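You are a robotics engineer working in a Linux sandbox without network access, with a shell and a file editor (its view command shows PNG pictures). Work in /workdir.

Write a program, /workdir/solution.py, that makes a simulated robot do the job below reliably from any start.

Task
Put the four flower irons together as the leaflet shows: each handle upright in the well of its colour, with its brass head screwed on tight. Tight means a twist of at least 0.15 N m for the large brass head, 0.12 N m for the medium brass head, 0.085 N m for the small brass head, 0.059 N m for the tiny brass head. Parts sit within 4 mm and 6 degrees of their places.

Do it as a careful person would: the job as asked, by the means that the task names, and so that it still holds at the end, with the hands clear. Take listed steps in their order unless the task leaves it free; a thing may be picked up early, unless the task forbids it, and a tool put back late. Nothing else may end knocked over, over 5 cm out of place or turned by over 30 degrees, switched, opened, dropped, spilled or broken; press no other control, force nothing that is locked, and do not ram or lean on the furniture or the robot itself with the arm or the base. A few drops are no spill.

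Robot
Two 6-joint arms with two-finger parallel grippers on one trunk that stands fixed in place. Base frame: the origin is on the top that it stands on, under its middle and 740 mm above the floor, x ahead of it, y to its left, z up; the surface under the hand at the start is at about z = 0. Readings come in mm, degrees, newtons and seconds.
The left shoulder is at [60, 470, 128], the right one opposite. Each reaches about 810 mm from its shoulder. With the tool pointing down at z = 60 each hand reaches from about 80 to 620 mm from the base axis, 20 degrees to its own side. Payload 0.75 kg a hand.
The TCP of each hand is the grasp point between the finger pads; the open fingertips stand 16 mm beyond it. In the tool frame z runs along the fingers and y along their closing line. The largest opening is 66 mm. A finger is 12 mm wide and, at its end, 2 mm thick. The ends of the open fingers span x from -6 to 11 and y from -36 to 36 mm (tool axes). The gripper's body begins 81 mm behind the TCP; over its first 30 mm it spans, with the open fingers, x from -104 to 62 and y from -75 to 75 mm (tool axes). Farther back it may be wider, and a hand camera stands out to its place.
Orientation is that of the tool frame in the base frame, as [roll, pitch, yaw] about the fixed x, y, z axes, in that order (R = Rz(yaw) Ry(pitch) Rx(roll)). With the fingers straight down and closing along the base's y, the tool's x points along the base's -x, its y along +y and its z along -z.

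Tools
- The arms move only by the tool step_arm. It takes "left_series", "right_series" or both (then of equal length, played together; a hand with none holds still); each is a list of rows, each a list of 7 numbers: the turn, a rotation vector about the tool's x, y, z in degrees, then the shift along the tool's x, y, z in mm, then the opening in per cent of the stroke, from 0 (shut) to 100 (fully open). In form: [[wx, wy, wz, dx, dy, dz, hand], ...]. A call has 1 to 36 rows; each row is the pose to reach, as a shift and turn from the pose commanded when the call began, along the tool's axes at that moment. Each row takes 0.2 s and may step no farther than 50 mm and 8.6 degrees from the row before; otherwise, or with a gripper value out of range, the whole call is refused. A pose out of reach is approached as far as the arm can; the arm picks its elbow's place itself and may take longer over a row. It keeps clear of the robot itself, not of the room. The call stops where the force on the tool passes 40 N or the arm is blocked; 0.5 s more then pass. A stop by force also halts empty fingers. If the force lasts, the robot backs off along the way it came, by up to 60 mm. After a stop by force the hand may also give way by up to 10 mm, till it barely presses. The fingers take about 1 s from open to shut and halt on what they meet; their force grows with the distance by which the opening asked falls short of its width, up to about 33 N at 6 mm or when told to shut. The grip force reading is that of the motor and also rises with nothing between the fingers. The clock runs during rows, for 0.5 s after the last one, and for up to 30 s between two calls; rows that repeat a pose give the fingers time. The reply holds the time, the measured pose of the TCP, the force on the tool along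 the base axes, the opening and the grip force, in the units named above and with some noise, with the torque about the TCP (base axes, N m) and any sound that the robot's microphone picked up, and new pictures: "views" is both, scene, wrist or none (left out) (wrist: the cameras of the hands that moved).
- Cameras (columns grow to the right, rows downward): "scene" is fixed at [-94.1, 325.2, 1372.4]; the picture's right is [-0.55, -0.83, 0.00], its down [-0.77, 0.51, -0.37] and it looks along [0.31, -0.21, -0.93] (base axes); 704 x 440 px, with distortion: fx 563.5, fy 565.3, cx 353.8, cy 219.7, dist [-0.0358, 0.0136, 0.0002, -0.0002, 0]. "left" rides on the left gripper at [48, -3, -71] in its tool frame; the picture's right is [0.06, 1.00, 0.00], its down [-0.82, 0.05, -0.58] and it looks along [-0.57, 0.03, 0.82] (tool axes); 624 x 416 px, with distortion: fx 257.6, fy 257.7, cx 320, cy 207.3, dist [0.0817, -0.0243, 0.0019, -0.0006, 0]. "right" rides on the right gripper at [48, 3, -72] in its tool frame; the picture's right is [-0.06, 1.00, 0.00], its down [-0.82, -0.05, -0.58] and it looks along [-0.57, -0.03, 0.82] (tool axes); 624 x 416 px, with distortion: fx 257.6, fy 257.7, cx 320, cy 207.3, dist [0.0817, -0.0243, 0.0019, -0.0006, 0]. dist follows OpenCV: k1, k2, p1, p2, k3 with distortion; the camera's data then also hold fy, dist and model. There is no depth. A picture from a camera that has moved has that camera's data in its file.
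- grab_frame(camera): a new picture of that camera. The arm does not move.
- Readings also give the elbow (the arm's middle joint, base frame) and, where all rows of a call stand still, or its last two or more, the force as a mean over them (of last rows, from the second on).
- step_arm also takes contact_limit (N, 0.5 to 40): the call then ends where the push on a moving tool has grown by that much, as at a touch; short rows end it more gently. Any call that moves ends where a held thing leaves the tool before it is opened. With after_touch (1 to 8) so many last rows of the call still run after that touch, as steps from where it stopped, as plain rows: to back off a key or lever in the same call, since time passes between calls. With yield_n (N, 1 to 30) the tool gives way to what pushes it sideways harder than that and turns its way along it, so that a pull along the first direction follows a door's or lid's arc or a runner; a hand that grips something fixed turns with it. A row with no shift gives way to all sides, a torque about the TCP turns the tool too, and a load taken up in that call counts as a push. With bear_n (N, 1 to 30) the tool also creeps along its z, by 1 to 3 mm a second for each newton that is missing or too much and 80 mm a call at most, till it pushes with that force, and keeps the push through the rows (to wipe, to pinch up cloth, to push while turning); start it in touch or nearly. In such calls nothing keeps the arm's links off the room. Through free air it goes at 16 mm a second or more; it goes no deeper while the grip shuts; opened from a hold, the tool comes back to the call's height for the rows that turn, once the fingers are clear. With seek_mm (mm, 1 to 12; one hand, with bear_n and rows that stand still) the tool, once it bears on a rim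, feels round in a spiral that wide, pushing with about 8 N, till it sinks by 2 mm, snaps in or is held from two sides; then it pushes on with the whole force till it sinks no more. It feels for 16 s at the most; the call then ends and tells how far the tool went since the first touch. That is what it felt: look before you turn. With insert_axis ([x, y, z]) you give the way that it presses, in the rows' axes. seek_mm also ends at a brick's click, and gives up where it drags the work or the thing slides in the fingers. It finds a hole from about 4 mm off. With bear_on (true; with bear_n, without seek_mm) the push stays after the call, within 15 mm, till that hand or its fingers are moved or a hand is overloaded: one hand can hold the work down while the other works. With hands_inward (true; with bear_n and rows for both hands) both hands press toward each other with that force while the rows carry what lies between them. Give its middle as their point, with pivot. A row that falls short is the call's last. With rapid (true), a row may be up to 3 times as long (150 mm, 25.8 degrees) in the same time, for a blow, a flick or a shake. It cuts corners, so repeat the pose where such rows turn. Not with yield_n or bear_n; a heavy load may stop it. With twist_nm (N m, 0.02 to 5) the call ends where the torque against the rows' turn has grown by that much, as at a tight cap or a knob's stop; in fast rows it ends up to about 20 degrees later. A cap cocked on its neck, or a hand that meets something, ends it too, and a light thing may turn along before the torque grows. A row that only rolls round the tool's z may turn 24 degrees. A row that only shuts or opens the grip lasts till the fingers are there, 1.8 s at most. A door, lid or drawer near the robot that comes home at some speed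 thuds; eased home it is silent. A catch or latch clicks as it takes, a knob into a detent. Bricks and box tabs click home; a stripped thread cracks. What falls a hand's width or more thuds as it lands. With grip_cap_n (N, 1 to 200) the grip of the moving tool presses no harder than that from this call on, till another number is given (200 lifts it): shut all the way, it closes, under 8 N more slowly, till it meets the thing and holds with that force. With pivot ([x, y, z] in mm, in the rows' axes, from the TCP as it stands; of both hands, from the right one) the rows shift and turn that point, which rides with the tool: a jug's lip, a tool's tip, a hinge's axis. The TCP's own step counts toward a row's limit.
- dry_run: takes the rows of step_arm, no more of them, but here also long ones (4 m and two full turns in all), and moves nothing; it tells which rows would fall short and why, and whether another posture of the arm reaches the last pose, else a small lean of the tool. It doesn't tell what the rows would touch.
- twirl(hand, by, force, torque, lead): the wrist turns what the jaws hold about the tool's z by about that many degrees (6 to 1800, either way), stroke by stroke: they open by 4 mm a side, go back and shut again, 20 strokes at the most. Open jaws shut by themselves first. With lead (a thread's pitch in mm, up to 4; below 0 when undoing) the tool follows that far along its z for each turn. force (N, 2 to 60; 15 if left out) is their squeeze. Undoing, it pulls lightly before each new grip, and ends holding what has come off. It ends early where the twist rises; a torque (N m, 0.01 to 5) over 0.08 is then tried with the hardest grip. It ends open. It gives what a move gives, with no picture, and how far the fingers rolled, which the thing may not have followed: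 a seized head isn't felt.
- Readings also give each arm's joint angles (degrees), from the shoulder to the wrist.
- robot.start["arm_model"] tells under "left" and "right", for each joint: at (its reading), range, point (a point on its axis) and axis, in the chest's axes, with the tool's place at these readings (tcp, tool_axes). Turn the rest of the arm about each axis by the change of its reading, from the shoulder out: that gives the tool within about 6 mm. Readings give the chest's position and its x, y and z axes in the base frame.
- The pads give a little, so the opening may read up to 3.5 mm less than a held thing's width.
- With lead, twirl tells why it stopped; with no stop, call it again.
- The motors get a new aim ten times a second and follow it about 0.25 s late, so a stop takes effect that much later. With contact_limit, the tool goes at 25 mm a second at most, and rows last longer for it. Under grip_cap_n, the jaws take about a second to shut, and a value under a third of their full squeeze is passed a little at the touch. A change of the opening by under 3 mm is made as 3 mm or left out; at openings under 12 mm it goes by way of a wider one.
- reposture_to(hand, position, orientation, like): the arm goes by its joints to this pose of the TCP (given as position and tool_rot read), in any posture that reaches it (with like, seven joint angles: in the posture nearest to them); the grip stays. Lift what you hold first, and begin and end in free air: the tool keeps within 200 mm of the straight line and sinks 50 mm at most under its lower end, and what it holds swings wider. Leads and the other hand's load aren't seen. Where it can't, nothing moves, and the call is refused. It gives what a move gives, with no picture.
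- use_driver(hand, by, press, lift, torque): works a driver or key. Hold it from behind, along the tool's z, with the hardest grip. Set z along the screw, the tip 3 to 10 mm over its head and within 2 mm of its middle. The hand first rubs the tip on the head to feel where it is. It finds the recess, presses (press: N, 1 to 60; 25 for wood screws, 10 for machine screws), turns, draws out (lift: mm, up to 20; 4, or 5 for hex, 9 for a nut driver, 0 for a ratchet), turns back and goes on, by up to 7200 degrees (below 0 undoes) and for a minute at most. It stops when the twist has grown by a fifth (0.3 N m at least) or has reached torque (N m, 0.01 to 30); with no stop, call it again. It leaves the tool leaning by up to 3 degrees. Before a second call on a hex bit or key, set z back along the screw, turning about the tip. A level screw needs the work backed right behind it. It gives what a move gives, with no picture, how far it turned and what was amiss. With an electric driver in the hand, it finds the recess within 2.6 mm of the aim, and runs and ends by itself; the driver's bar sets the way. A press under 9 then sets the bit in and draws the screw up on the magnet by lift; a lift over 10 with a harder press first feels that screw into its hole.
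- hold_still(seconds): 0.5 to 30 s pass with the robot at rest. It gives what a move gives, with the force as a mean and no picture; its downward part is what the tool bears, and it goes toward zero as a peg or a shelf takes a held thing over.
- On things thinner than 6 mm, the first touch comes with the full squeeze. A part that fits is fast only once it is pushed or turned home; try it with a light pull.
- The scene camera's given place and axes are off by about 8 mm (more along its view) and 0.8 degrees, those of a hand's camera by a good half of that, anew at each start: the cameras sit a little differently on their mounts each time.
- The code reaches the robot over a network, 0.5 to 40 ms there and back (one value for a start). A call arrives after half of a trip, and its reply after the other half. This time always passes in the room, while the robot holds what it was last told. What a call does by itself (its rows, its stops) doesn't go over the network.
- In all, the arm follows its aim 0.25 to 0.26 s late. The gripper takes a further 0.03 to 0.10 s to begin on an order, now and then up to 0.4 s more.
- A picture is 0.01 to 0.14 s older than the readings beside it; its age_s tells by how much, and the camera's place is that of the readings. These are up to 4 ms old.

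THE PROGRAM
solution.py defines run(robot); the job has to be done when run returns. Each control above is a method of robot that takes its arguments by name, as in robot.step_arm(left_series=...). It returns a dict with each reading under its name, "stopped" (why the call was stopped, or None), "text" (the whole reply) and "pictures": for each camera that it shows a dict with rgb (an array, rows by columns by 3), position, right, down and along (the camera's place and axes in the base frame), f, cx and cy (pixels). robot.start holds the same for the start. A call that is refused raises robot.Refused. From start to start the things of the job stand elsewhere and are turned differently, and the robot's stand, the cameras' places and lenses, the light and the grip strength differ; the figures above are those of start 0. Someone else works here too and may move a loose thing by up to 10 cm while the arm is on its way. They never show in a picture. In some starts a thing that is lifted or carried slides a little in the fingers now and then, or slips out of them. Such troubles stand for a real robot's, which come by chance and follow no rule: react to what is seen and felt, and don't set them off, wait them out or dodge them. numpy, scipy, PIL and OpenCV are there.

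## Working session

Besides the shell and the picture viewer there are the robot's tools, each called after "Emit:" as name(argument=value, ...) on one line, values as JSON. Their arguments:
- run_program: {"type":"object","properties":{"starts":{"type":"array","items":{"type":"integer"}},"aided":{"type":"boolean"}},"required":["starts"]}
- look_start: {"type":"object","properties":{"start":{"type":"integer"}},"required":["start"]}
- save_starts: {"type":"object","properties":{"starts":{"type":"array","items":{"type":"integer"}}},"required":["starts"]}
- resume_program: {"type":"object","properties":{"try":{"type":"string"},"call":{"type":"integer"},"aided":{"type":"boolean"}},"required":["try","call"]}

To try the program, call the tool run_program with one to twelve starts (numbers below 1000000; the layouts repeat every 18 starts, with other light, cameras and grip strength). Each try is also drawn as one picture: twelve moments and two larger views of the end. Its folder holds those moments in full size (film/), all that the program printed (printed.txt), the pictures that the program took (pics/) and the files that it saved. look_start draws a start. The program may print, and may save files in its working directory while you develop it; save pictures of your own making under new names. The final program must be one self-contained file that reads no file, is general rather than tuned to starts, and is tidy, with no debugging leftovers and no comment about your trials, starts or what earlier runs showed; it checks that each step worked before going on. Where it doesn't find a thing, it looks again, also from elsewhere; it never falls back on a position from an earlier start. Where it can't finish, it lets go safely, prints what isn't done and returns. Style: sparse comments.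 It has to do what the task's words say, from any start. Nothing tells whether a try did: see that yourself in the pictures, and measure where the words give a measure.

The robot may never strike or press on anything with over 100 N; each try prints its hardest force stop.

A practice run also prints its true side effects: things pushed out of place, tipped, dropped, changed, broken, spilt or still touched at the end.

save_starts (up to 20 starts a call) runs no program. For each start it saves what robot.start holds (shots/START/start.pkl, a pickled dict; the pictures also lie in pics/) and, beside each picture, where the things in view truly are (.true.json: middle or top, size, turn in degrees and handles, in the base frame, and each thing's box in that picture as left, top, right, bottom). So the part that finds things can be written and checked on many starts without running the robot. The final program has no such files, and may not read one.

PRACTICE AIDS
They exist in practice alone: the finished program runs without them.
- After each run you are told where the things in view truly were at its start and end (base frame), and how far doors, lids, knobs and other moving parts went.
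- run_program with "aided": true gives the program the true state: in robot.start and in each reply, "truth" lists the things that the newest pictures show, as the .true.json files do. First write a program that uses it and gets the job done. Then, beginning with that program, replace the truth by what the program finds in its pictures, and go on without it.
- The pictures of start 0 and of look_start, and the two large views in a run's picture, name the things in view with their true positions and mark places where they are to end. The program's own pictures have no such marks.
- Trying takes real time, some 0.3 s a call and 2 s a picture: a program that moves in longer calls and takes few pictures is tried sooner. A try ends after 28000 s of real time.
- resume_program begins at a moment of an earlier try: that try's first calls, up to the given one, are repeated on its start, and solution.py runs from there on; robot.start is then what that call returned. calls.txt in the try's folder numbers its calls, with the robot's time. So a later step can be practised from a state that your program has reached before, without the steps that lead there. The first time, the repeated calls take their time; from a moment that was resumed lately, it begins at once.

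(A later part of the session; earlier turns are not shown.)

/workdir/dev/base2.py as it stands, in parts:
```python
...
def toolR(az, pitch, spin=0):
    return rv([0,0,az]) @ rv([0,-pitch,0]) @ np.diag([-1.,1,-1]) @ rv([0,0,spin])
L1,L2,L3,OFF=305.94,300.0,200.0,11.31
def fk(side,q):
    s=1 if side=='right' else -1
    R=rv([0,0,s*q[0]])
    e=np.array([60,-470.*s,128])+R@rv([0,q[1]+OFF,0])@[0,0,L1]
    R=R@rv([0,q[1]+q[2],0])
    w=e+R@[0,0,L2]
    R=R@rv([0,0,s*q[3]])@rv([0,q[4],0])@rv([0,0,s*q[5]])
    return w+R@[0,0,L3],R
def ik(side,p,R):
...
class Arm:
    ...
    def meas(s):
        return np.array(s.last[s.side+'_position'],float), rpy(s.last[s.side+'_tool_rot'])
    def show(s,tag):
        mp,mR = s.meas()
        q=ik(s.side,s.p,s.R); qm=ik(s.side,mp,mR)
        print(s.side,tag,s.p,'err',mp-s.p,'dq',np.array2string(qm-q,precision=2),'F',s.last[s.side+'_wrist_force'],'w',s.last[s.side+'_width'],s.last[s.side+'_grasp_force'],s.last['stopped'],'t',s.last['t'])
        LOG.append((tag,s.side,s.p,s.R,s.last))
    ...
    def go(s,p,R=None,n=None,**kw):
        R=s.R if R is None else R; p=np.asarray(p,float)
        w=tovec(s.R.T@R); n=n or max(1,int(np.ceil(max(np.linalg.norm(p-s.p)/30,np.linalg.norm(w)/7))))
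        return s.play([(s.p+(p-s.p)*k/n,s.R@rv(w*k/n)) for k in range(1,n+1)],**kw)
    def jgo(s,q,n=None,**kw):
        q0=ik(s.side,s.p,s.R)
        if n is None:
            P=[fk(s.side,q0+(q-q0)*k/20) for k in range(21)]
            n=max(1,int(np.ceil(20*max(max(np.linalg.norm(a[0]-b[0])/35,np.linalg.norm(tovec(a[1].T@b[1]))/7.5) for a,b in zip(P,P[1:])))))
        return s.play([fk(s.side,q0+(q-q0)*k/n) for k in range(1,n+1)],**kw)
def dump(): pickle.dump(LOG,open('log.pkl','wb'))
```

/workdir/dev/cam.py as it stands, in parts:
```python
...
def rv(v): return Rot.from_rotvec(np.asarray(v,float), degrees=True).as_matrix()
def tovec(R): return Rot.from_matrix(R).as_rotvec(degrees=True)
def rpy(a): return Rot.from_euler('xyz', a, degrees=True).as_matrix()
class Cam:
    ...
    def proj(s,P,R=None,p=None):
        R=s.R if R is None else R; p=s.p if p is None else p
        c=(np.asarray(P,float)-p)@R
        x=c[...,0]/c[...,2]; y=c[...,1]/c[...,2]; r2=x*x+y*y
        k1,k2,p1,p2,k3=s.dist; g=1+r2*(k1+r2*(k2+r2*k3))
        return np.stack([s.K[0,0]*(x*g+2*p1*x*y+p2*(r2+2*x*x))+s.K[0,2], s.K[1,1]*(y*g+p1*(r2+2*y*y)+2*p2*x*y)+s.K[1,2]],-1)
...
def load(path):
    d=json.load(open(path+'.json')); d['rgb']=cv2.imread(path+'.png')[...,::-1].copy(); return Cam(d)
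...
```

View /tmp/a.png

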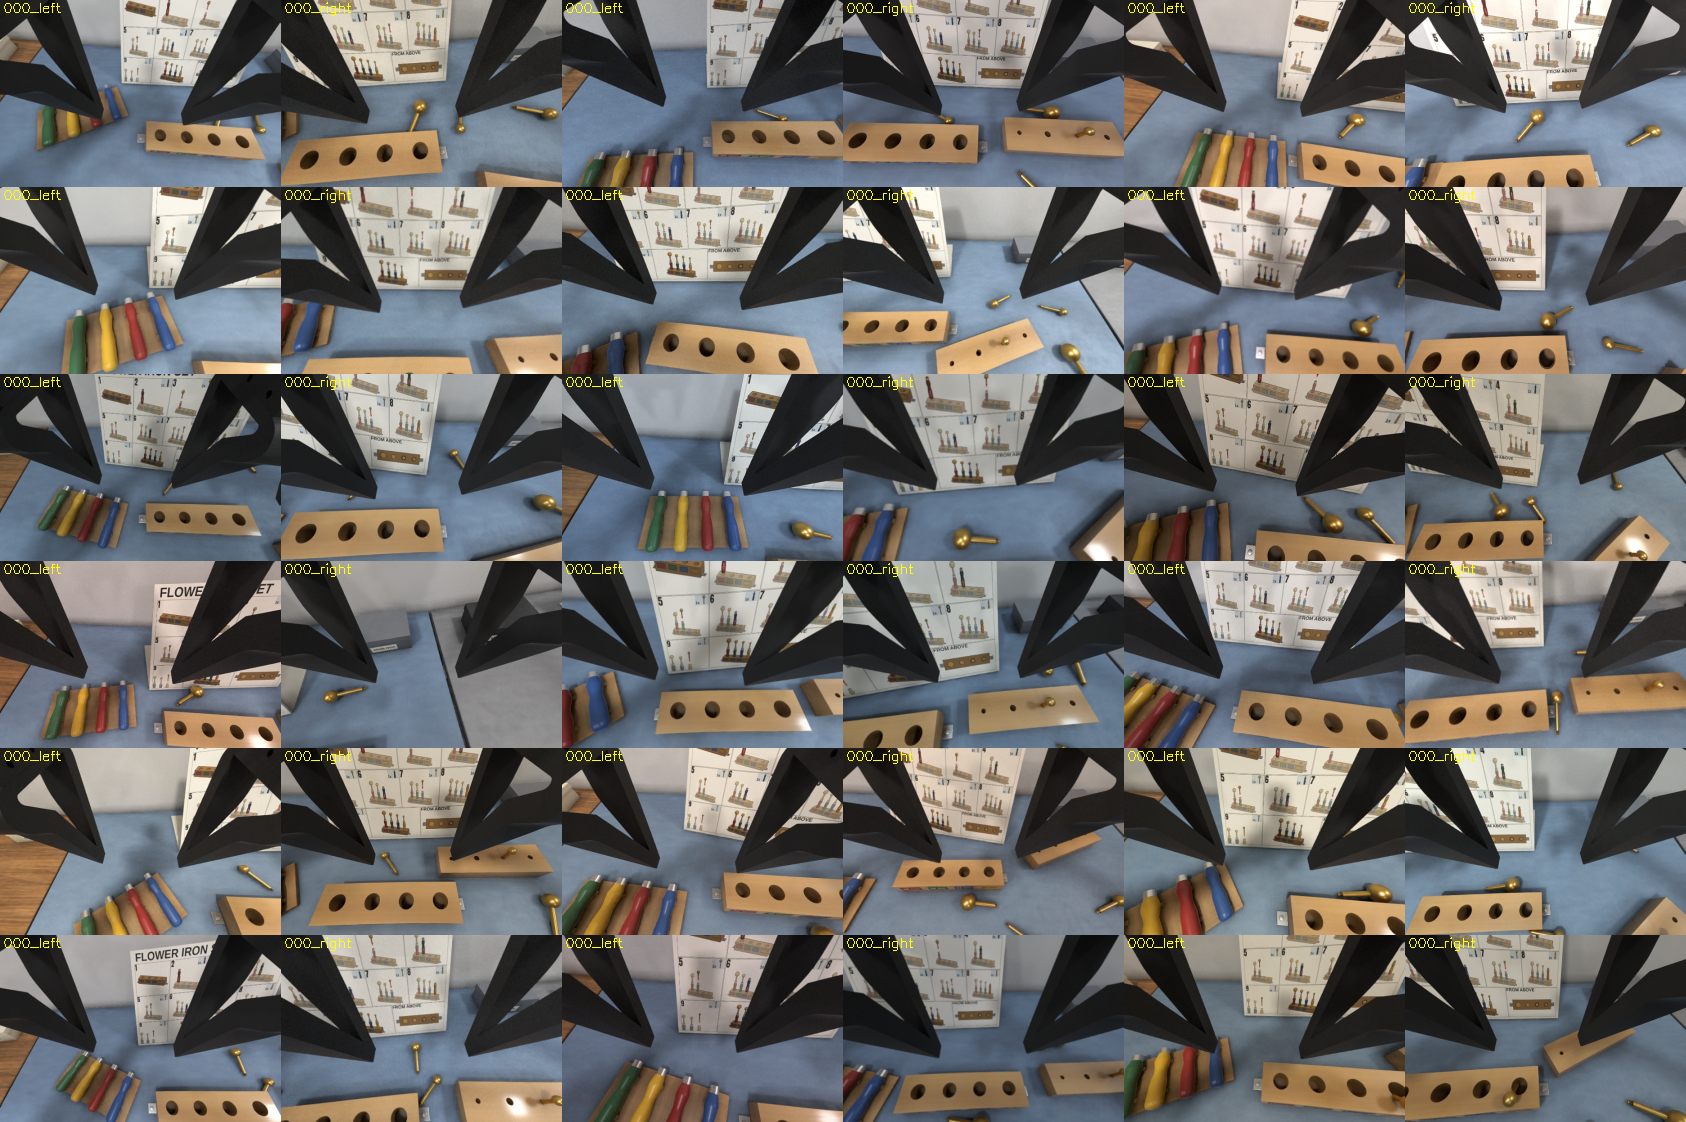

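```bash
cd /workdir; cat > dev/calib1.py <<'EOF'
import sys; sys.path.insert(0,'dev')
from cam import *
from scipy.optimize import least_squares
from scipy import ndimage as ndi
np.set_printoptions(precision=2, suppress=True, linewidth=170)
def fingers(rgb):
    f=cv2.GaussianBlur(rgb,(0,0),1.2).astype(np.float32)
    v=f.max(-1); ref=np.percentile(v,80)
    m=((v<0.36*ref)&(f[...,0]-f[...,2]<14)&(f[...,2]-f[...,0]<16)).astype(np.uint8)
    m=cv2.morphologyEx(m,cv2.MORPH_OPEN,np.ones((5,5),np.uint8))
    n,lab,st,_=cv2.connectedComponentsWithStats(m)
    keep=[i for i in range(1,n) if st[i,4]>3000]
    return cv2.dilate(np.isin(lab,keep).astype(np.uint8),np.ones((9,9),np.uint8))>0
def model(g):
    L,W,H,pitch,r=g
    P=[];T=[];K=[];N=[]
    for k in range(4):
        for a in np.arange(0,360,12):
            c,s=np.cos(np.radians(a)),np.sin(np.radians(a))
            P.append([r*c,(1.5-k)*pitch+r*s,H]);T.append([-s,c,0]);K.append(0);N.append([c,s,0])
    for sx in (-1,1):
        for t in np.linspace(-.48,.48,40): P.append([sx*W/2,t*L,H]);T.append([0,sx,0]);K.append(1);N.append([sx,0,0])
        for t in np.linspace(-.42,.42,10): P.append([t*W,sx*L/2,H]);T.append([-sx,0,0]);K.append(1);N.append([0,sx,0])
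        for t in np.linspace(-.48,.48,25): P.append([sx*W/2,t*L,0]);T.append([0,sx,0]);K.append(2);N.append([sx,0,0])
    return np.array(P),np.array(T,float),np.array(K),np.array(N,float)
def coarse(c,bad):
    f=c.rgb.astype(np.float32); warm=np.clip(((f[...,0]-f[...,2])-15)/40,0,1)*np.clip((f[...,0]/np.percentile(f[...,0],97)-.35)/.2,0,1)
    sc=np.where(bad,0,warm*2-1).astype(np.float32)
    res=2.
    X,Y=np.meshgrid(np.arange(130,470,res),np.arange(-260,320,res),indexing='ij')
    Pw=np.stack([X,Y,np.full(X.shape,56.)],-1)
    uv=c.proj(Pw).astype(np.float32); cc=(Pw-c.p)@c.R; uv[(cc[...,2]<0.5*np.linalg.norm(cc,axis=-1))]=-10
    o=cv2.remap(sc,uv[...,0],uv[...,1],cv2.INTER_LINEAR,borderValue=0)
    best=(-1e9,)
    for yaw in range(-9,10,3):
      for s in (.88,.94,1,1.06,1.12):
        x,y=np.meshgrid(np.arange(-60,61,res),np.arange(-170,171,res),indexing='ij')
        a=np.radians(yaw); u=(x*np.cos(a)+y*np.sin(a))/s; v=(-x*np.sin(a)+y*np.cos(a))/s
        t=np.where((abs(u)<35)&(abs(v)<134),1.,np.where((abs(u)<45)&(abs(v)<144),-.5,0))
        for k in range(4): t[np.hypot(u,v-(k-1.5)*65)<14]=-4
        m=cv2.matchTemplate(o,t.astype(np.float32),cv2.TM_CCORR)/s
        i,j=np.unravel_index(m.argmax(),m.shape)
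        if m[i,j]>best[0]: best=(m[i,j],X[i,j]+60,Y[i,j]+170,yaw,s)
    return best
def measure(c,img,bad,R,p,g,w):
    P,T,K,N=model(g)
    uv=c.proj(P,R,p); t=c.proj(P+T*.1,R,p)-uv; t/=np.linalg.norm(t,axis=1,keepdims=True); n=np.stack([t[:,1],-t[:,0]],1)
    n*=np.sign(((c.proj(P+N*.1,R,p)-uv)*n).sum(1))[:,None]
    cc=(P-p)@R
    ok=(cc[:,2]>.5*np.linalg.norm(cc,axis=1))&(uv[:,0]>w+3)&(uv[:,0]<620-w)&(uv[:,1]>w+3)&(uv[:,1]<412-w)
    ok&=(K!=2)|(((p-P)*N).sum(1)>25)
    d=np.arange(-w-1,w+1.01,.5)
    xy=(uv[:,None]+d[None,:,None]*n[:,None]).astype(np.float32); xy[~ok]=0
    ok&=~(cv2.remap(bad.astype(np.float32),xy[...,0],xy[...,1],cv2.INTER_NEAREST).max(1)>0)
    pr=cv2.remap(img,xy[...,0],xy[...,1],cv2.INTER_CUBIC)
    gr=pr[:,2:]-pr[:,:-2]
    face=((p-P)*N).sum(1)>0
    e=np.where((K==0)[:,None],gr[...,0]+gr[...,1],np.where(((K==1)&face)[:,None],-gr[...,0]-gr[...,1],gr[...,2]-gr[...,0]))
    i=e[:,1:-1].argmax(1)+1; a=np.arange(len(P)); y0,y1,y2=e[a,i-1],e[a,i],e[a,i+1]
    ok&=(y1>6)&(y1>=y0)&(y1>=y2)
    off=d[1:-1][i]+.5*.5*(y0-y2)/np.minimum(y0-2*y1+y2,-1e-6)
    return ok,uv+off[:,None]*n,n
def fit(c,g):
    bad=fingers(c.rgb); sc,x,y,yaw,s=coarse(c,bad)
    Q=np.array([[u,v,56.] for u in (-35,35) for v in (-134,-45,45,134)]); Pw=(Q*[s,s,1])@rv([0,0,yaw]).T+[x,y,0]
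    uv=c.proj(Pw); vis=((Pw-c.p)@c.R)[:,2]>.55*np.linalg.norm(Pw-c.p,axis=1)
    R0,p0=c.R,c.p-[x,y,0]
    f=lambda v:np.r_[(c.proj(Q,rv(v[:3])@R0,p0+v[3:])-uv)[vis].ravel(),v[:3]*.5,v[3:]*.1]
    v=least_squares(f,np.zeros(6)).x
    img=cv2.GaussianBlur(c.rgb.astype(np.float32),(0,0),.7)
    for w in (10,8,6,4,3,2,2):
        ok,m,n=measure(c,img,bad,rv(v[:3])@R0,p0+v[3:],g,w); P=model(g)[0]
        f=lambda v:np.r_[((c.proj(P[ok],rv(v[:3])@R0,p0+v[3:])-m[ok])*n[ok]).sum(1),v[:3]*.02]
        r=least_squares(f,v,loss='cauchy',f_scale=w/4); v=r.x
    return dict(R=rv(v[:3])@R0,p=p0+v[3:],ok=ok,m=m,n=n,rms=np.median(abs(r.fun)),sc=sc,xy=(x,y))
if __name__=='__main__':
    g=np.array([268,70,56,65,15.])
    out={}
    for run in sys.argv[1:]:
        log=[l for l in pickle.load(open(run+'/log.pkl','rb')) if l[0]=='cal']
        cams=[Cam(l[4]['pictures'][l[1]]) for l in log]
        for it in range(2):
            F=[fit(c,g) for c in cams]
            good=[i for i,f in enumerate(F) if f['ok'].sum()>100]
            # joint geometry
            def res(x):
                gg=np.r_[x[:3],g[3],x[3]]; P=model(gg)[0]; o=[]
                for i in good:
                    f=F[i];c=cams[i];ok=f['ok']
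                    fun=lambda v:((c.proj(P[ok],rv(v[:3])@f['R'],f['p']+v[3:])-f['m'][ok])*f['n'][ok]).sum(1)
                    r0=fun(np.zeros(6)); J=np.stack([(fun(np.eye(6)[k]*.01)-r0)/.01 for k in range(6)],1)
                    wt=f.setdefault('wt',1/(1+(r0/1.)**2))
                    dv=np.linalg.lstsq(J*wt[:,None],-r0*wt,rcond=None)[0]; o.append((r0+J@dv)*wt)
                return np.concatenate(o)
            x=least_squares(res,g[[0,1,2,4]],diff_step=1e-3,max_nfev=4).x; g=np.r_[x[:3],g[3],x[3]]; print(g,np.median([f['rms'] for f in F]))
        for l,c,f in zip(log,cams,F):
            print(l[1],f['ok'].sum(),round(f['rms'],2),'rot',tovec(f['R']@c.R.T),'tool',rpy(l[4][l[1]+'_tool_rot']).T@tovec(f['R']@c.R.T),'stand at',c.p-f['p'])
        pickle.dump(F,open(run+'/F.pkl','wb'))
EOF
time python3 dev/calib1.py runs/004_start0
```

```text
[265.85  69.01  48.64  65.    14.24] 0.29213669969635014
[265.7   68.93  48.21  65.    14.22] 0.10677792114869727
left 158 0.07 rot [-2.21  1.4   0.53] tool [ 1.62 -2.01 -0.66] stand at [330.01  23.31   0.56]
left 171 0.08 rot [-1.98  1.71  0.1 ] tool [ 2.32 -1.22 -0.03] stand at [328.88  21.97   1.84]
left 202 0.1 rot [-2.39  2.3  -0.36] tool [2.97 1.27 0.85] stand at [325.34  15.32   1.51]
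left 191 0.11 rot [-1.69  2.5  -0.4 ] tool [1.47 2.65 0.23] stand at [330.45  13.9   -0.78]
left 202 0.08 rot [-1.33  2.52  0.42] tool [ 2.14  1.75 -0.82] stand at [330.23  18.25  -0.33]
left 184 0.11 rot [-2.7   1.74  0.25] tool [ 1.97  2.54 -0.1 ] stand at [331.46  12.07  -1.  ]
left 190 0.1 rot [-1.29  2.76  0.24] tool [ 0.18  3.02 -0.44] stand at [332.76  12.78  -0.52]
left 195 0.11 rot [-2.34  1.05  1.31] tool [ 0.2  -2.42 -1.55] stand at [331.86  24.65  -0.99]
left 211 0.13 rot [-1.86 -0.12  2.82] tool [-2.21 -1.26 -2.22] stand at [330.13  20.81  -5.45]
left 184 0.09 rot [-1.69  2.2   0.91] tool [ 1.67  1.46 -1.9 ] stand at [329.98  15.11  -1.37]
left 170 0.11 rot [-2.08  1.33  0.88] tool [ 1.85 -1.45 -1.17] stand at [330.06  22.05   0.04]
left 239 0.13 rot [-2.08  1.27  1.17] tool [ 1.49 -1.45 -1.73] stand at [330.73  23.43  -1.16]
left 217 0.09 rot [-2.09  1.6  -0.46] tool [ 0.09 -2.6   0.62] stand at [332.65  25.27   5.33]
left 161 0.1 rot [-2.19  2.12  0.54] tool [ 2.56  1.64 -0.59] stand at [329.07  16.49  -1.04]
left 229 0.11 rot [-1.42  2.34  0.58] tool [ 1.46  1.77 -1.6 ] stand at [330.63  14.67  -0.85]
left 234 0.14 rot [-2.03  1.93  0.3 ] tool [ 2.8  -0.21 -0.31] stand at [328.02  20.22   0.97]
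left 168 0.11 rot [-2.48  1.83  0.31] tool [ 2.45  1.88 -0.16] stand at [329.35  13.88  -0.58]
left 170 0.09 rot [-1.97  1.33  0.65] tool [ 2.28 -0.47 -0.79] stand at [329.71  19.27   0.5 ]
left 163 0.13 rot [-1.3   2.82 -0.1 ] tool [-1.08  2.91  0.  ] stand at [335.82  76.9    1.02]
left 215 0.11 rot [-1.79  2.03  0.7 ] tool [ 2.2   0.79 -1.53] stand at [329.72  19.7   -1.4 ]
left 220 0.12 rot [-1.75  1.75  1.36] tool [ 1.86 -0.3  -2.11] stand at [329.03  21.01  -1.94]
left 149 0.08 rot [-2.3   1.18  1.26] tool [ 0.57 -2.45 -1.4 ] stand at [330.53  23.2   -1.29]
left 210 0.1 rot [-2.08  1.76 -0.16] tool [ 2.65 -0.51  0.42] stand at [327.88  19.98   2.33]
left 218 0.09 rot [-1.56  2.48  0.12] tool [ 1.41  2.49 -0.64] stand at [331.38  14.74  -0.5 ]
left 182 0.12 rot [-2.95  1.34  0.85] tool [ 1.57  2.96 -0.02] stand at [332.4   10.89  -2.45]
left 127 0.12 rot [-2.14  2.34  0.04] tool [ 1.52  2.79 -0.04] stand at [329.45  12.09  -1.8 ]
right 229 0.11 rot [ 1.88  1.35 -0.32] tool [-2.33  0.13  0.09] stand at [327.34  19.29  10.38]
right 210 0.11 rot [ 1.42  1.44 -0.17] tool [-0.31  1.89  0.66] stand at [328.07  26.52   7.27]
right 158 0.09 rot [ 2.15  1.2  -0.96] tool [-0.54 -2.17  1.39] stand at [331.58   8.74   6.13]
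right 160 0.1 rot [ 2.2   1.03 -0.62] tool [-1.71 -1.59  0.92] stand at [330.02  13.62   9.62]
right 239 0.13 rot [ 1.42  1.85 -1.1 ] tool [-1.45  0.38  2.1 ] stand at [326.03  13.12   4.35]
right 162 0.11 rot [ 1.54  1.75 -0.75] tool [-1.06  1.75  1.33] stand at [326.24  22.1    6.21]
right 145 0.13 rot [ 1.78  1.34 -0.58] tool [-1.49  1.6   0.69] stand at [328.52  24.29   7.33]
right 215 0.08 rot [ 1.77  1.61 -0.93] tool [-1.85  0.32  1.75] stand at [326.18  15.01   6.03]
right 189 0.09 rot [ 1.98  1.15 -0.62] tool [-2.33  0.29  0.35] stand at [328.51  20.05  10.19]
right 156 0.11 rot [ 2.05  1.12 -0.78] tool [-1.55 -1.66  0.94] stand at [330.56  13.25   8.82]
right 167 0.13 rot [ 1.84  1.39 -1.03] tool [-1.6  -0.57  1.87] stand at [327.3   78.39   5.42]
right 238 0.11 rot [ 1.95  1.35 -1.4 ] tool [-1.55 -0.98  2.06] stand at [326.9   10.8    4.65]
right 218 0.14 rot [ 1.91  0.6  -1.89] tool [ 0.38 -1.63  2.18] stand at [328.12   8.17   1.84]
right 157 0.09 rot [ 2.12  1.23 -0.57] tool [-1.64 -1.77  0.71] stand at [330.53  13.72  10.22]
right 179 0.11 rot [ 1.87  0.75 -1.95] tool [ 0.38 -2.09  1.82] stand at [328.83   8.38   1.77]
right 238 0.13 rot [ 1.62  1.7  -1.24] tool [-1.42 -0.15  2.24] stand at [326.43  11.77   4.2 ]
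right 181 0.1 rot [ 1.79  1.3  -0.76] tool [-2.03  1.05  0.49] stand at [328.66  19.69   9.59]
right 186 0.11 rot [ 1.76  1.35 -0.33] tool [-1.32  1.7   0.61] stand at [328.03  25.11   7.5 ]
right 151 0.11 rot [ 2.18  1.62 -0.51] tool [-1.22 -2.41  0.61] stand at [332.06  12.67  10.49]
right 185 0.11 rot [ 1.67  1.57 -1.15] tool [-1.43  0.69  2.02] stand at [325.5   16.86   5.05]
right 162 0.1 rot [ 2.14  0.99 -1.6 ] tool [ 0.02 -2.31  1.67] stand at [330.41   7.85   3.46]
right 177 0.1 rot [ 1.93  1.47 -0.67] tool [-1.97  1.22  0.97] stand at [326.85  20.9    7.73]
right 144 0.09 rot [ 2.17  1.64 -0.4 ] tool [-1.25 -2.38  0.58] stand at [331.37  12.86  10.51]
right 229 0.13 rot [ 2.05  1.1  -1.3 ] tool [-1.56 -1.42  1.63] stand at [328.52  10.75   6.57]
right 163 0.08 rot [ 2.16  1.18 -0.31] tool [-1.71 -1.75  0.41] stand at [330.12  13.71  10.74]
right 220 0.1 rot [ 2.22  0.88 -0.57] tool [-0.56 -2.34  0.46] stand at [334.13  11.57  12.4 ]
real	0m13.428s
user	0m13.101s
sys	0m0.539s
```

```bash
cd /workdir; sed -i 's/g=np.array(\[268,70,56,65,15.\])/g=np.array([270,70,49,66,14.5])/; s/np.full(X.shape,56.)/np.full(X.shape,49.)/; s/\[u,v,56.\]/[u,v,49.]/' dev/calib1.py; python3 dev/calib1.py runs/004_start0 | head -2;  python3 dev/calib1.py runs/004_start2 | awk 'NR<3 || NR%4==0'
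cat > dev/calib2.py <<'EOF'
import sys; sys.path.insert(0,'dev')
from cam import *
from base2 import ik,fk,L1,L2,L3,OFF
from scipy.optimize import least_squares
np.set_printoptions(precision=2, suppress=True, linewidth=170)
def chain(side,q):
    s=1 if side=='right' else -1
    sh=np.array([60,-470.*s,128]); R=rv([0,0,s*q[0]]); ax=[np.array([0,0,s*1.]),R[:,1],R[:,1]]
    e=sh+R@rv([0,q[1]+OFF,0])@[0,0,L1]; R=R@rv([0,q[1]+q[2],0]); w=e+R@[0,0,L2]; ax.append(s*R[:,2])
    R=R@rv([0,0,s*q[3]]); ax.append(R[:,1]); R=R@rv([0,q[4],0])@rv([0,0,s*q[5]]); ax.append(s*R[:,2])
    return np.array([sh,sh,e,w,w,w]),np.array(ax),w+R@[0,0,L3],R
def grav(side,q):
    pt,ax,p,R=chain(side,q)
    ms=[(.8,pt[1]*.35+pt[2]*.65,1),(.75,pt[2]*.5+pt[3]*.5,2),(.75,p+R@[-15,0,-125],5)]
    t=np.zeros(6)
    for m,c,j in ms:
        for k in range(j+1): t[k]+=ax[k]@np.cross((c-pt[k])/1000,[0,0,-9.81*m])
    return t
def data(run):
    log=[l for l in pickle.load(open(run+'/log.pkl','rb')) if l[0]=='cal']; F=pickle.load(open(run+'/F.pkl','rb'))
    D=[]
    med=np.median([Cam(l[4]['pictures'][l[1]]).p-f['p'] for l,f in zip(log,F)],0)
    for l,f in zip(log,F):
        s=l[1]; c=Cam(l[4]['pictures'][s]); p=np.array(l[4][s+'_position']); R=rpy(l[4][s+'_tool_rot'])
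        if np.linalg.norm(c.p-f['p']-med)>35 or f['ok'].sum()<100: continue
        q=ik(s,p,R)
        D.append(dict(s=s,q=q,qc=ik(s,l[2],l[3]),cR=R.T@c.R,cp=R.T@(c.p-p),R=f['R'],p=f['p'],t=grav(s,q),c=c,rp=(p,R)))
    return D,med
if __name__=='__main__':
  for run in sys.argv[1:]:
    D,med=data(run)
    for side in ('left','right'):
      DD=[d for d in D if d['s']==side]
      print(run,side,len(DD),'mount',np.mean([d['cp'] for d in DD],0),np.std([d['cp'] for d in DD],0))
      for mode in ('off','off+comp','off+comp+back'):
        def res(x,prior=True):
            o=[]
            for d in DD:
                dq=x[:6].copy()
                if 'comp' in mode: dq+=x[15:21]*d['t']
                if 'back' in mode: dq+=x[21:27]*np.tanh(d['t']/.03)
                p,R=fk(side,d['q']+dq)
                cR=R@rv(x[6:9])@d['cR']; cp=p+R@(d['cp']+x[9:12])
                S=np.r_[x[12:14],x[14]]
                # error of the stand as seen from the camera
                o.append(np.r_[tovec(d['R']@cR.T)*3, (cp+cR@d['R'].T@(np.array([0,0,49])-d['p']))-S-[0,0,49]])
            o=np.array(o)
            return np.r_[o.ravel(),x[:6]*.1,x[6:9]*.5,x[9:12]*.1,x[14]*.3,x[15:]*.2] if prior else o
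        x0=np.zeros(27); x0[12:15]=med
        x=least_squares(res,x0,loss='soft_l1').x; o=res(x,False)
        print('  ',mode,'rms rot',o[:,:3].std(0)/3,'pos',o[:,3:].std(0),'off',x[:6],'cam',x[6:12],'S',x[12:15]); 
        if 'comp' in mode: print('       comp',x[15:21],'back',x[21:27])
EOF
python3 dev/calib2.py runs/004_start0 runs/004_start2
```

```text
[269.79  69.98  48.91  66.    14.44] 0.10603467979565318
[269.76  69.99  48.9   66.    14.44] 0.09548898779956529
[269.85  70.06  48.6   66.    14.45] 0.10515421780081219
[269.84  70.07  48.58  66.    14.45] 0.09746100811160857
left 219 0.1 rot [-1.81 -0.45  4.29] tool [ 0.43 -1.8  -4.29] stand at [289.02 -30.09  -4.2 ]
left 223 0.11 rot [-1.67  0.01  4.38] tool [ 1.98  0.55 -4.21] stand at [287.98 -25.27  -6.69]
left 218 0.13 rot [-1.9   0.19  4.27] tool [ 0.16 -1.81 -4.3 ] stand at [289.89 -30.01  -3.57]
left 230 0.08 rot [-3.76  1.47  3.14] tool [ 2.21  0.   -4.61] stand at [292.66 -26.7   -5.6 ]
left 209 0.09 rot [-1.93  0.13  4.29] tool [ 1.18 -1.33 -4.35] stand at [290.69 -27.65  -5.17]
left 181 0.1 rot [-1.16  0.81  4.44] tool [-0.78 -1.45 -4.36] stand at [287.44 -31.81  -3.63]
left 183 0.11 rot [-2.25  0.09  4.22] tool [ 2.1   0.65 -4.25] stand at [289.69 -24.72  -7.82]
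right 182 0.11 rot [ 1.98 -1.15  0.43] tool [-0.54 -2.19 -0.6 ] stand at [293.81 -32.42  -0.73]
right 217 0.07 rot [ 2.16 -1.3   0.61] tool [-1.4  -2.05 -0.74] stand at [295.7  -34.88  -1.09]
right 233 0.09 rot [ 1.91 -1.68  0.95] tool [-0.25 -2.39 -1.26] stand at [293.57 -31.65   0.3 ]
right 178 0.09 rot [ 2.16 -1.24  0.82] tool [ 0.67 -2.42 -0.76] stand at [291.81  37.42   0.17]
right 141 0.43 rot [ 3.62 -0.51  0.66] tool [ 1.   -3.5  -0.71] stand at [285.91  42.59   2.28]
right 132 0.16 rot [ 2.39 -0.57  0.79] tool [ 0.86 -2.3  -0.8 ] stand at [286.03  39.18   0.18]
runs/004_start0 left 26 mount [ 47.46  -2.81 -71.31] [0.21 0.35 0.19]
   off rms rot [0.08 0.16 0.05] pos [0.25 0.17 0.22] off [-1.06  0.05  0.17  2.79 -1.25 -0.8 ] cam [-0.07  0.22 -0.11 -4.05  4.48 -3.08] S [338.56  17.79  -0.74]
   off+comp rms rot [0.06 0.14 0.05] pos [0.22 0.17 0.23] off [-1.1   0.24  0.02  2.8  -1.23 -0.84] cam [-0.07  0.29 -0.1  -4.08  4.58 -4.13] S [339.29  17.64   0.31]
       comp [-0.   -0.01 -0.01 -0.58 -0.03  0.4 ] back [0. 0. 0. 0. 0. 0.]
   off+comp+back rms rot [0.06 0.14 0.05] pos [0.23 0.14 0.24] off [-1.1   0.19  0.06  2.79 -1.22 -0.84] cam [-0.07  0.29 -0.1  -4.08  4.59 -4.17] S [339.27  17.64   0.34]
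       comp [ 0.   -0.01 -0.03 -0.69  0.05  0.02] back [ 0.    0.05  0.02  0.02 -0.02  0.04]
runs/004_start0 right 25 mount [ 47.63   2.59 -71.  ] [0.29 0.23 0.22]
   off rms rot [0.08 0.14 0.04] pos [0.15 0.17 0.19] off [-0.61  0.17 -0.38  1.98 -0.77  0.07] cam [-0.16 -0.21  0.14 -5.46 -3.77  7.41] S [337.43  21.59  -0.19]
   off+comp rms rot [0.08 0.13 0.04] pos [0.17 0.16 0.2 ] off [-0.61  0.25 -0.24  1.98 -0.76  0.07] cam [-0.15 -0.17  0.14 -5.47 -3.8   7.01] S [337.56  21.69   0.24]
       comp [ 0.   -0.01 -0.06 -0.22  0.   -0.18] back [0. 0. 0. 0. 0. 0.]
   off+comp+back rms rot [0.08 0.13 0.04] pos [0.17 0.16 0.2 ] off [-0.62  0.2  -0.19  1.98 -0.77  0.06] cam [-0.15 -0.17  0.14 -5.48 -3.81  7.  ] S [337.61  21.69   0.23]
       comp [ 0.   -0.01 -0.06 -0.23 -0.01 -0.02] back [-0.    0.05 -0.05  0.    0.01 -0.02]
runs/004_start2 left 26 mount [ 47.91  -2.69 -71.67] [0.16 0.38 0.16]
   off rms rot [0.11 0.16 0.06] pos [0.34 0.31 0.46] off [ 0.29 -0.42 -0.15  0.15 -1.46  4.32] cam [ 0.09  0.4  -0.28  2.7   1.6  -3.74] S [285.88 -31.23   1.74]
   off+comp rms rot [0.12 0.14 0.06] pos [0.32 0.33 0.42] off [ 0.27 -0.58  0.46  0.14 -1.41  4.3 ] cam [ 0.11  0.43 -0.28  2.8   1.67 -4.61] S [285.7  -30.41   3.  ]
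       comp [ 0.    0.01 -0.15 -0.16 -0.38  0.48] back [0. 0. 0. 0. 0. 0.]
   off+comp+back rms rot [0.12 0.14 0.06] pos [0.3  0.33 0.42] off [ 0.26 -0.47  0.36  0.14 -1.41  4.29] cam [ 0.11  0.43 -0.27  2.8   1.7  -4.7 ] S [285.78 -30.35   2.99]
       comp [ 0.    0.01 -0.14 -0.34 -0.33  0.02] back [-0.   -0.12  0.09  0.03 -0.02  0.08]
runs/004_start2 right 18 mount [ 47.69   3.13 -70.81] [0.23 0.17 0.17]
   off rms rot [0.08 0.17 0.03] pos [0.21 0.21 0.32] off [-0.3   0.62 -0.66 -0.52 -1.84 -1.04] cam [-0.44 -0.33 -0.02  7.76  0.88 -3.31] S [294.24 -32.56  -0.76]
   off+comp rms rot [0.07 0.16 0.03] pos [0.22 0.18 0.33] off [-0.28  0.51 -0.95 -0.55 -1.81 -1.03] cam [-0.44 -0.28 -0.02  7.8   0.8  -3.79] S [294.14 -32.72  -0.05]
       comp [ 0.    0.01  0.08 -0.28 -0.05 -0.12] back [0. 0. 0. 0. 0. 0.]
   off+comp+back rms rot [0.07 0.15 0.03] pos [0.21 0.2  0.34] off [-0.31  0.45 -0.67 -0.54 -1.83 -1.05] cam [-0.45 -0.29 -0.02  7.8   0.73 -3.87] S [294.42 -32.78  -0.03]
       comp [ 0.    0.01  0.04 -0.3  -0.13 -0.  ] back [ 0.    0.11 -0.17  0.01  0.05 -0.03]
```

```bash
cd /workdir; sed -i "s/^LOG=\[\]/LOG=[]\nDBG=open('dbg.txt','w') if __name__!='base2' else None\ndef dbg(*a): print(*a,file=DBG,flush=True)/; s/        print(s.side,tag/        dbg(s.side,tag/" dev/base2.py; cat dev/base2.py > solution.py; cat >> solution.py <<'EOF'
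def run(robot):
    A={s:Arm(robot,s) for s in ('left','right')}
    A['right'].go([300,-430,250],toolR(0,0))
    a=A['left']
    for name,p,R in (('v',[330,80,200],toolR(-50,0)),('h',[300,80,150],toolR(-20,75))):
        q=ik('left',p,R); a.jgo(q,hold=2,tag=name+'0')
        for k in range(3): a.jgo(q,n=5,tag=name+'wait')
        for step,n in ((.2,14),(-.2,22),(.2,16)):
            for k in range(n):
                q=q+step; a.jgo(q,n=1,tag=name)
        for k in range(2): a.jgo(q,n=5,tag=name+'wait')
        tgt=np.array(p,float); qt=ik('left',tgt,R)
        for d in ([0,0,0],[5,0,0],[5,5,0],[5,5,-10],[0,0,10],[2,0,10]):
            qt=ik('left',tgt+d,R)
            for k in range(6):
                qm=ik('left',*a.meas()); q=ik('left',a.s_p if 0 else a.p,a.R)+(qt-qm)
                a.jgo(q,n=1,tag=name+'int'); dbg('     to target',a.meas()[0]-tgt-d,np.array2string(ik('left',*a.meas())-qt,precision=2))
    dump()
EOF
cat > /tmp/t.py <<'EOF'
import sys; sys.path.insert(0,'dev')
from base2 import *
import matplotlib; matplotlib.use('Agg'); import matplotlib.pyplot as plt
EOF
python3 /tmp/t.py
```

```text
Traceback (most recent call last):
  File "/tmp/t.py", line 3, in <module>
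    import matplotlib; matplotlib.use('Agg'); import matplotlib.pyplot as plt
    ^^^^^^^^^^^^^^^^^
ModuleNotFoundError: No module named 'matplotlib'
```

Emit:
run_program(starts=[0], aided=true)

```text
start 0: the program ran to its end; ended at 151 s after 189 calls; force stops 0; side effects: none; picture: runs/005_start0/film.png
truly, at the start (base frame, mm): red iron handle middle [411.0, 320.0, 22.0], turned -64.0 degrees; green iron handle middle [359.0, 428.0, 22.0], turned -64.0 degrees; blue iron handle middle [437.0, 266.0, 22.0], turned -64.0 degrees; yellow iron handle middle [385.0, 374.0, 22.0], turned -64.0 degrees; large brass head middle [412.0, -74.0, 13.0], turned 155.0 degrees; medium brass head middle [416.0, -367.0, 10.0], turned 67.0 degrees; small brass head middle [407.0, -187.0, 8.0], turned -17.0 degrees; tiny brass head middle [237.0, -330.0, 45.0], turned -100.0 degrees; drilled block middle [242.0, -300.0, 21.0], turned -100.0 degrees; leaflet middle [627.0, 37.0, 133.0], turned -89.0 degrees; handle rest middle [398.0, 347.0, 7.0], turned -64.0 degrees
truly, at the end (base frame, mm): red iron handle middle [411.0, 320.0, 22.0], turned -64.0 degrees; green iron handle middle [359.0, 428.0, 22.0], turned -64.0 degrees; blue iron handle middle [437.0, 266.0, 22.0], turned -64.0 degrees; yellow iron handle middle [385.0, 374.0, 22.0], turned -64.0 degrees; large brass head middle [412.0, -74.0, 13.0], turned 155.0 degrees; medium brass head middle [416.0, -367.0, 10.0], turned 67.0 degrees; small brass head middle [407.0, -187.0, 8.0], turned -17.0 degrees; tiny brass head middle [237.0, -330.0, 45.0], turned -100.0 degrees; drilled block middle [242.0, -300.0, 21.0], turned -100.0 degrees; handle rest middle [398.0, 347.0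, 7.0], turned -64.0 degrees; leaflet middle [627.0, 37.0, 133.0], turned -89.0 degrees; grey stock box middle [648.0, -430.0, 29.0], turned -88.0 degrees
```

```bash
cd /workdir; d=$(ls -d runs/* | tail -1); grep -E "^left v(0|wait| )" $d/dbg.txt | sed 's/.*err/err/; s/ w 66.*//' | awk 'NR<6 || NR%2==0'; grep "to target" $d/dbg.txt | head -36
```

```text
err [ 3.   1.2 -0.1] dq [-0.34  0.27 -0.4  -0.09  0.25  0.25] F [-4.3, 4.9, -2.5]
err [3.1 0.9 0. ] dq [-0.33  0.34 -0.54 -0.09  0.31  0.26] F [-3.0, 4.8, -2.4]
err [3.1 0.8 0.1] dq [-0.32  0.36 -0.6  -0.09  0.34  0.27] F [-2.7, 4.8, -2.3]
err [3.5 0.7 0. ] dq [-0.35  0.35 -0.56 -0.1   0.22  0.24] F [-3.9, 4.4, -0.9]
err [ 5.2  0.8 -0.3] dq [-0.52  0.63 -0.94 -0.13  0.41 -0.02] F [-4.3, 5.9, -2.0]
err [5.2 0.3 0.7] dq [-0.5   0.65 -1.16 -0.08  0.49 -0.18] F [-2.3, 4.5, -0.9]
err [4.  0.3 2.7] dq [-0.26  0.15 -0.78 -0.4   0.2  -0.43] F [0.9, -0.6, 2.0]
err [3.1 0.2 3.4] dq [-0.29 -0.1  -0.53 -0.08  0.02 -0.5 ] F [1.0, 1.1, 0.7]
err [3.3 0.4 4.5] dq [-0.28 -0.15 -0.66 -0.2   0.18 -0.16] F [0.5, -1.0, 2.0]
err [2.8 0.3 4.3] dq [-0.26 -0.27 -0.43 -0.13  0.01 -0.19] F [0.8, -0.3, 1.8]
err [3.9 0.7 5.1] dq [-0.39 -0.18 -0.75 -0.15  0.29 -0.37] F [-0.9, 0.6, 1.3]
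err [ 3.6 -0.1  4.6] dq [-0.27 -0.18 -0.65 -0.26  0.07 -0.33] F [-0.5, 0.8, 1.5]
err [-0.6  0.5 -1.1] dq [ 0.14  0.31 -0.25 -0.25  0.52  0.03] F [-1.1, 1.2, -0.4]
err [-1.  -0.9 -4.7] dq [ 0.23  0.81 -0.34 -0.18  0.45  0.29] F [-1.7, 3.6, -2.3]
err [-0.4 -0.9 -9.4] dq [ 0.15  1.15  0.   -0.13  0.11  0.36] F [2.0, -2.9, -0.9]
err [-1.5 -1.3 -9.4] dq [ 0.39  1.3  -0.23 -0.36  0.47  0.65] F [-0.4, -0.8, -1.7]
err [-1.7 -2.  -8.6] dq [ 0.34  1.05 -0.02 -0.08  0.1   0.59] F [2.2, -4.8, 0.0]
err [ -2.1  -1.3 -10.7] dq [0.26 1.26 0.09 0.1  0.32 0.29] F [-0.7, 0.6, -2.0]
err [-2.1 -2.1 -9.8] dq [0.29 1.16 0.05 0.14 0.19 0.5 ] F [1.2, -2.4, -2.1]
err [ -2.2  -1.8 -10.9] dq [ 0.41  1.09  0.37 -0.18  0.01  0.67] F [0.9, -2.2, -1.0]
err [ -1.5  -1.7 -12.8] dq [ 0.28  1.43  0.14 -0.05  0.29  0.23] F [0.8, -1.7, -2.5]
err [ -2.   -1.  -11.9] dq [0.2  1.15 0.41 0.15 0.22 0.34] F [0.6, -0.8, -2.2]
err [ -1.5  -1.1 -10.2] dq [ 0.28  1.18  0.03 -0.14  0.51  0.49] F [2.6, -2.2, -0.6]
err [ 1.5 -0.8 -3.6] dq [-0.07  0.62 -0.3  -0.05  0.07  0.16] F [2.9, -3.0, 0.9]
err [ 2.4 -0.3  0.4] dq [-0.08  0.21 -0.41 -0.32 -0.02  0.05] F [1.8, -2.7, 1.8]
err [2.7 0.6 1.8] dq [-0.21 -0.09 -0.19 -0.24 -0.17 -0.05] F [1.4, -2.1, 2.1]
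err [1.8 1.5 1.2] dq [-0.16  0.08 -0.35 -0.29  0.4  -0.18] F [-1.7, 4.5, -1.8]
err [2.7 0.3 2.5] dq [-0.2   0.09 -0.62 -0.22  0.21 -0.28] F [-1.7, 1.7, 0.5]
err [1.8 0.7 1.9] dq [-0.07 -0.07 -0.27 -0.38  0.11 -0.34] F [-0.9, 0.6, 0.8]
err [2.4 1.1 2. ] dq [-0.21 -0.28  0.04 -0.24 -0.25 -0.04] F [0.8, -1.8, 2.2]
err [2.3 0.8 1.8] dq [-0.13 -0.19 -0.07 -0.38 -0.15 -0.13] F [-1.1, 2.1, 0.1]
err [2.2 0.7 1.5] dq [-0.12 -0.11 -0.15 -0.36 -0.06 -0.12] F [-1.0, 2.5, -0.3]
     to target [ -4.1  -0.5 -12.9] [0.34 1.45 0.19 0.26 0.85 0.55]
     to target [-0.2 -1.8  1.5] [ 0.17 -0.23  0.08 -0.06 -0.55 -0.03]
     to target [-0.3 -0.1  3.8] [ 0.06 -0.45 -0.01 -0.06 -0.14 -0.04]
     to target [-0.4  0.3  3.9] [ 0.04 -0.46 -0.02 -0.05 -0.02 -0.07]
     to target [0.2 0.6 3.8] [-0.04 -0.44 -0.03 -0.05 -0.03 -0.05]
     to target [0.2 0.2 1.7] [-0.07 -0.16 -0.08  0.08  0.03 -0.06]
     to target [ 0.4  0.9 -3.7] [-0.16  0.23  0.35  0.14 -0.08 -0.05]
     to target [ 1.3  0.8 -2.1] [-0.16  0.33 -0.13 -0.07  0.2  -0.06]
     to target [ 2.3 -0.5 -2.1] [-0.19  0.39 -0.21 -0.   -0.17 -0.09]
     to target [ 2.2 -0.6 -2.1] [-0.22  0.38 -0.21  0.1  -0.18 -0.11]
     to target [-0.4  0.  -2.3] [ 0.02  0.33 -0.08  0.04  0.25  0.02]
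     to target [-0.3  0.   0.1] [ 0.03  0.04 -0.09  0.01  0.15 -0.07]
     to target [-2.2 -2.3  1.6] [ 0.39  0.   -0.31 -0.02  0.11  0.28]
     to target [-0.5 -1.1  1.3] [ 0.13  0.   -0.25 -0.02  0.05  0.23]
     to target [-0.5  0.1 -0.5] [ 0.05 -0.26  0.51 -0.02 -0.45  0.15]
     to target [-0.8  2.1  0.7] [-0.08 -0.26  0.27  0.02  0.28  0.12]
     to target [0.3 2.1 2. ] [-0.1  -0.24 -0.01 -0.19  0.36 -0.01]
     to target [0.9 0.  2. ] [-0.08 -0.17 -0.11 -0.03 -0.12 -0.18]
     to target [ 1.8 -1.3  1.9] [-0.1  -0.15 -0.12  0.04 -0.53 -0.2 ]
     to target [-0.2  1.1  1.5] [-0.11 -0.07 -0.18  0.11  0.44 -0.2 ]
     to target [ 0.9 -0.4  0. ] [-0.09 -0.13  0.21  0.07 -0.48 -0.19]
     to target [-0.5  0.3 -0.5] [ 0.03 -0.05  0.17  0.01 -0.02 -0.17]
     to target [-0.5  0.3 -0.5] [ 0.07 -0.04  0.16 -0.09 -0.01 -0.14]
     to target [-0.8  0.6 -0.6] [ 0.07 -0.06  0.21 -0.08  0.06  0.27]
     to target [-0.8  1.1  0.7] [ 0.03 -0.05 -0.05 -0.07  0.41  0.13]
     to target [-0.1 -0.4  1.1] [ 0.08  0.02 -0.24 -0.11  0.13  0.17]
     to target [ 0.5 -1.   1.3] [ 0.07  0.06 -0.34 -0.13 -0.    0.16]
     to target [-0.3 -1.3  0.2] [ 0.08  0.13 -0.25  0.09  0.01 -0.01]
     to target [-0.7 -0.9 -1.6] [ 0.09  0.12  0.11  0.11 -0.14 -0.1 ]
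     to target [-0.8 -0.6 -3.1] [ 0.07  0.1   0.44  0.12 -0.35 -0.12]
     to target [-2.3  0.9 -3.4] [ 0.15 -0.16  0.92  0.05 -0.25  0.05]
     to target [-0.5  1.2  2.3] [ 0.   -0.16 -0.19 -0.09  0.46  0.09]
     to target [0.3 0.1 2.6] [-0.07 -0.17 -0.22  0.07  0.09  0.04]
     to target [ 1.5 -0.6  2.6] [-0.17 -0.04 -0.44  0.16 -0.04 -0.06]
     to target [1.7 0.  1.4] [-0.2   0.01 -0.29  0.07 -0.03  0.01]
     to target [ 1.5  0.8 -0.7] [-0.16  0.04  0.07 -0.1  -0.1   0.03]
```

```bash
cd /workdir; cat > dev/plot.py <<'EOF'
import numpy as np, cv2
def plot(panels,out='/tmp/a.png',cols=3,w=480,h=280):
    ims=[]
    C=[(200,0,0),(0,0,220),(0,150,0),(0,140,220),(160,0,160),(90,90,90)]
    for title,series in panels:
        im=np.full((h,w,3),255,np.uint8)
        X=np.concatenate([np.asarray(s[0],float) for s in series]); Y=np.concatenate([np.asarray(s[1],float) for s in series])
        x0,x1,y0,y1=X.min(),X.max()+1e-9,Y.min(),Y.max()+1e-9
        f=lambda x,y:(int(50+(x-x0)/(x1-x0)*(w-60)),int(h-20-(y-y0)/(y1-y0)*(h-45)))
        for t in np.linspace(0,1,5):
            y=y0+t*(y1-y0); cv2.line(im,f(x0,y),f(x1,y),(225,225,225)); cv2.putText(im,'%.3g'%y,(2,f(x0,y)[1]+4),0,.38,(0,0,0))
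            x=x0+t*(x1-x0); cv2.putText(im,'%.3g'%x,(f(x,y0)[0]-15,h-4),0,.38,(0,0,0))
        for k,s in enumerate(series):
            pts=[f(x,y) for x,y in zip(s[0],s[1])]
            if len(s)<3: 
                for a,b in zip(pts,pts[1:]): cv2.line(im,a,b,C[k%6],1,cv2.LINE_AA)
            for a in pts: cv2.circle(im,a,2,C[k%6],-1)
        cv2.putText(im,title,(55,14),0,.45,(0,0,0)); ims.append(im)
    while len(ims)%cols: ims.append(np.full((h,w,3),255,np.uint8))
    cv2.imwrite(out,np.vstack([np.hstack(ims[i:i+cols]) for i in range(0,len(ims),cols)]))
EOF
cat > /tmp/t.py <<'EOF'
import sys; sys.path.insert(0,'dev')
from base2 import *
from plot import plot
log=pickle.load(open('runs/005_start0/log.pkl','rb'))
pan=[]
for nm in 'vh':
    L=[l for l in log if l[0] in (nm,nm+'wait',nm+'int')]
    qc=np.array([ik('left',l[2],l[3]) for l in L]); qm=np.array([np.delete(l[4]['left_joint angles'],2) for l in L])
    for j in range(6): pan.append((f'{nm} joint {j}',[(range(len(L)),qc[:,j]),(range(len(L)),qm[:,j])]))
plot(pan,w=520,h=260)
EOF
python3 /tmp/t.py
```

```text
(no output)
```

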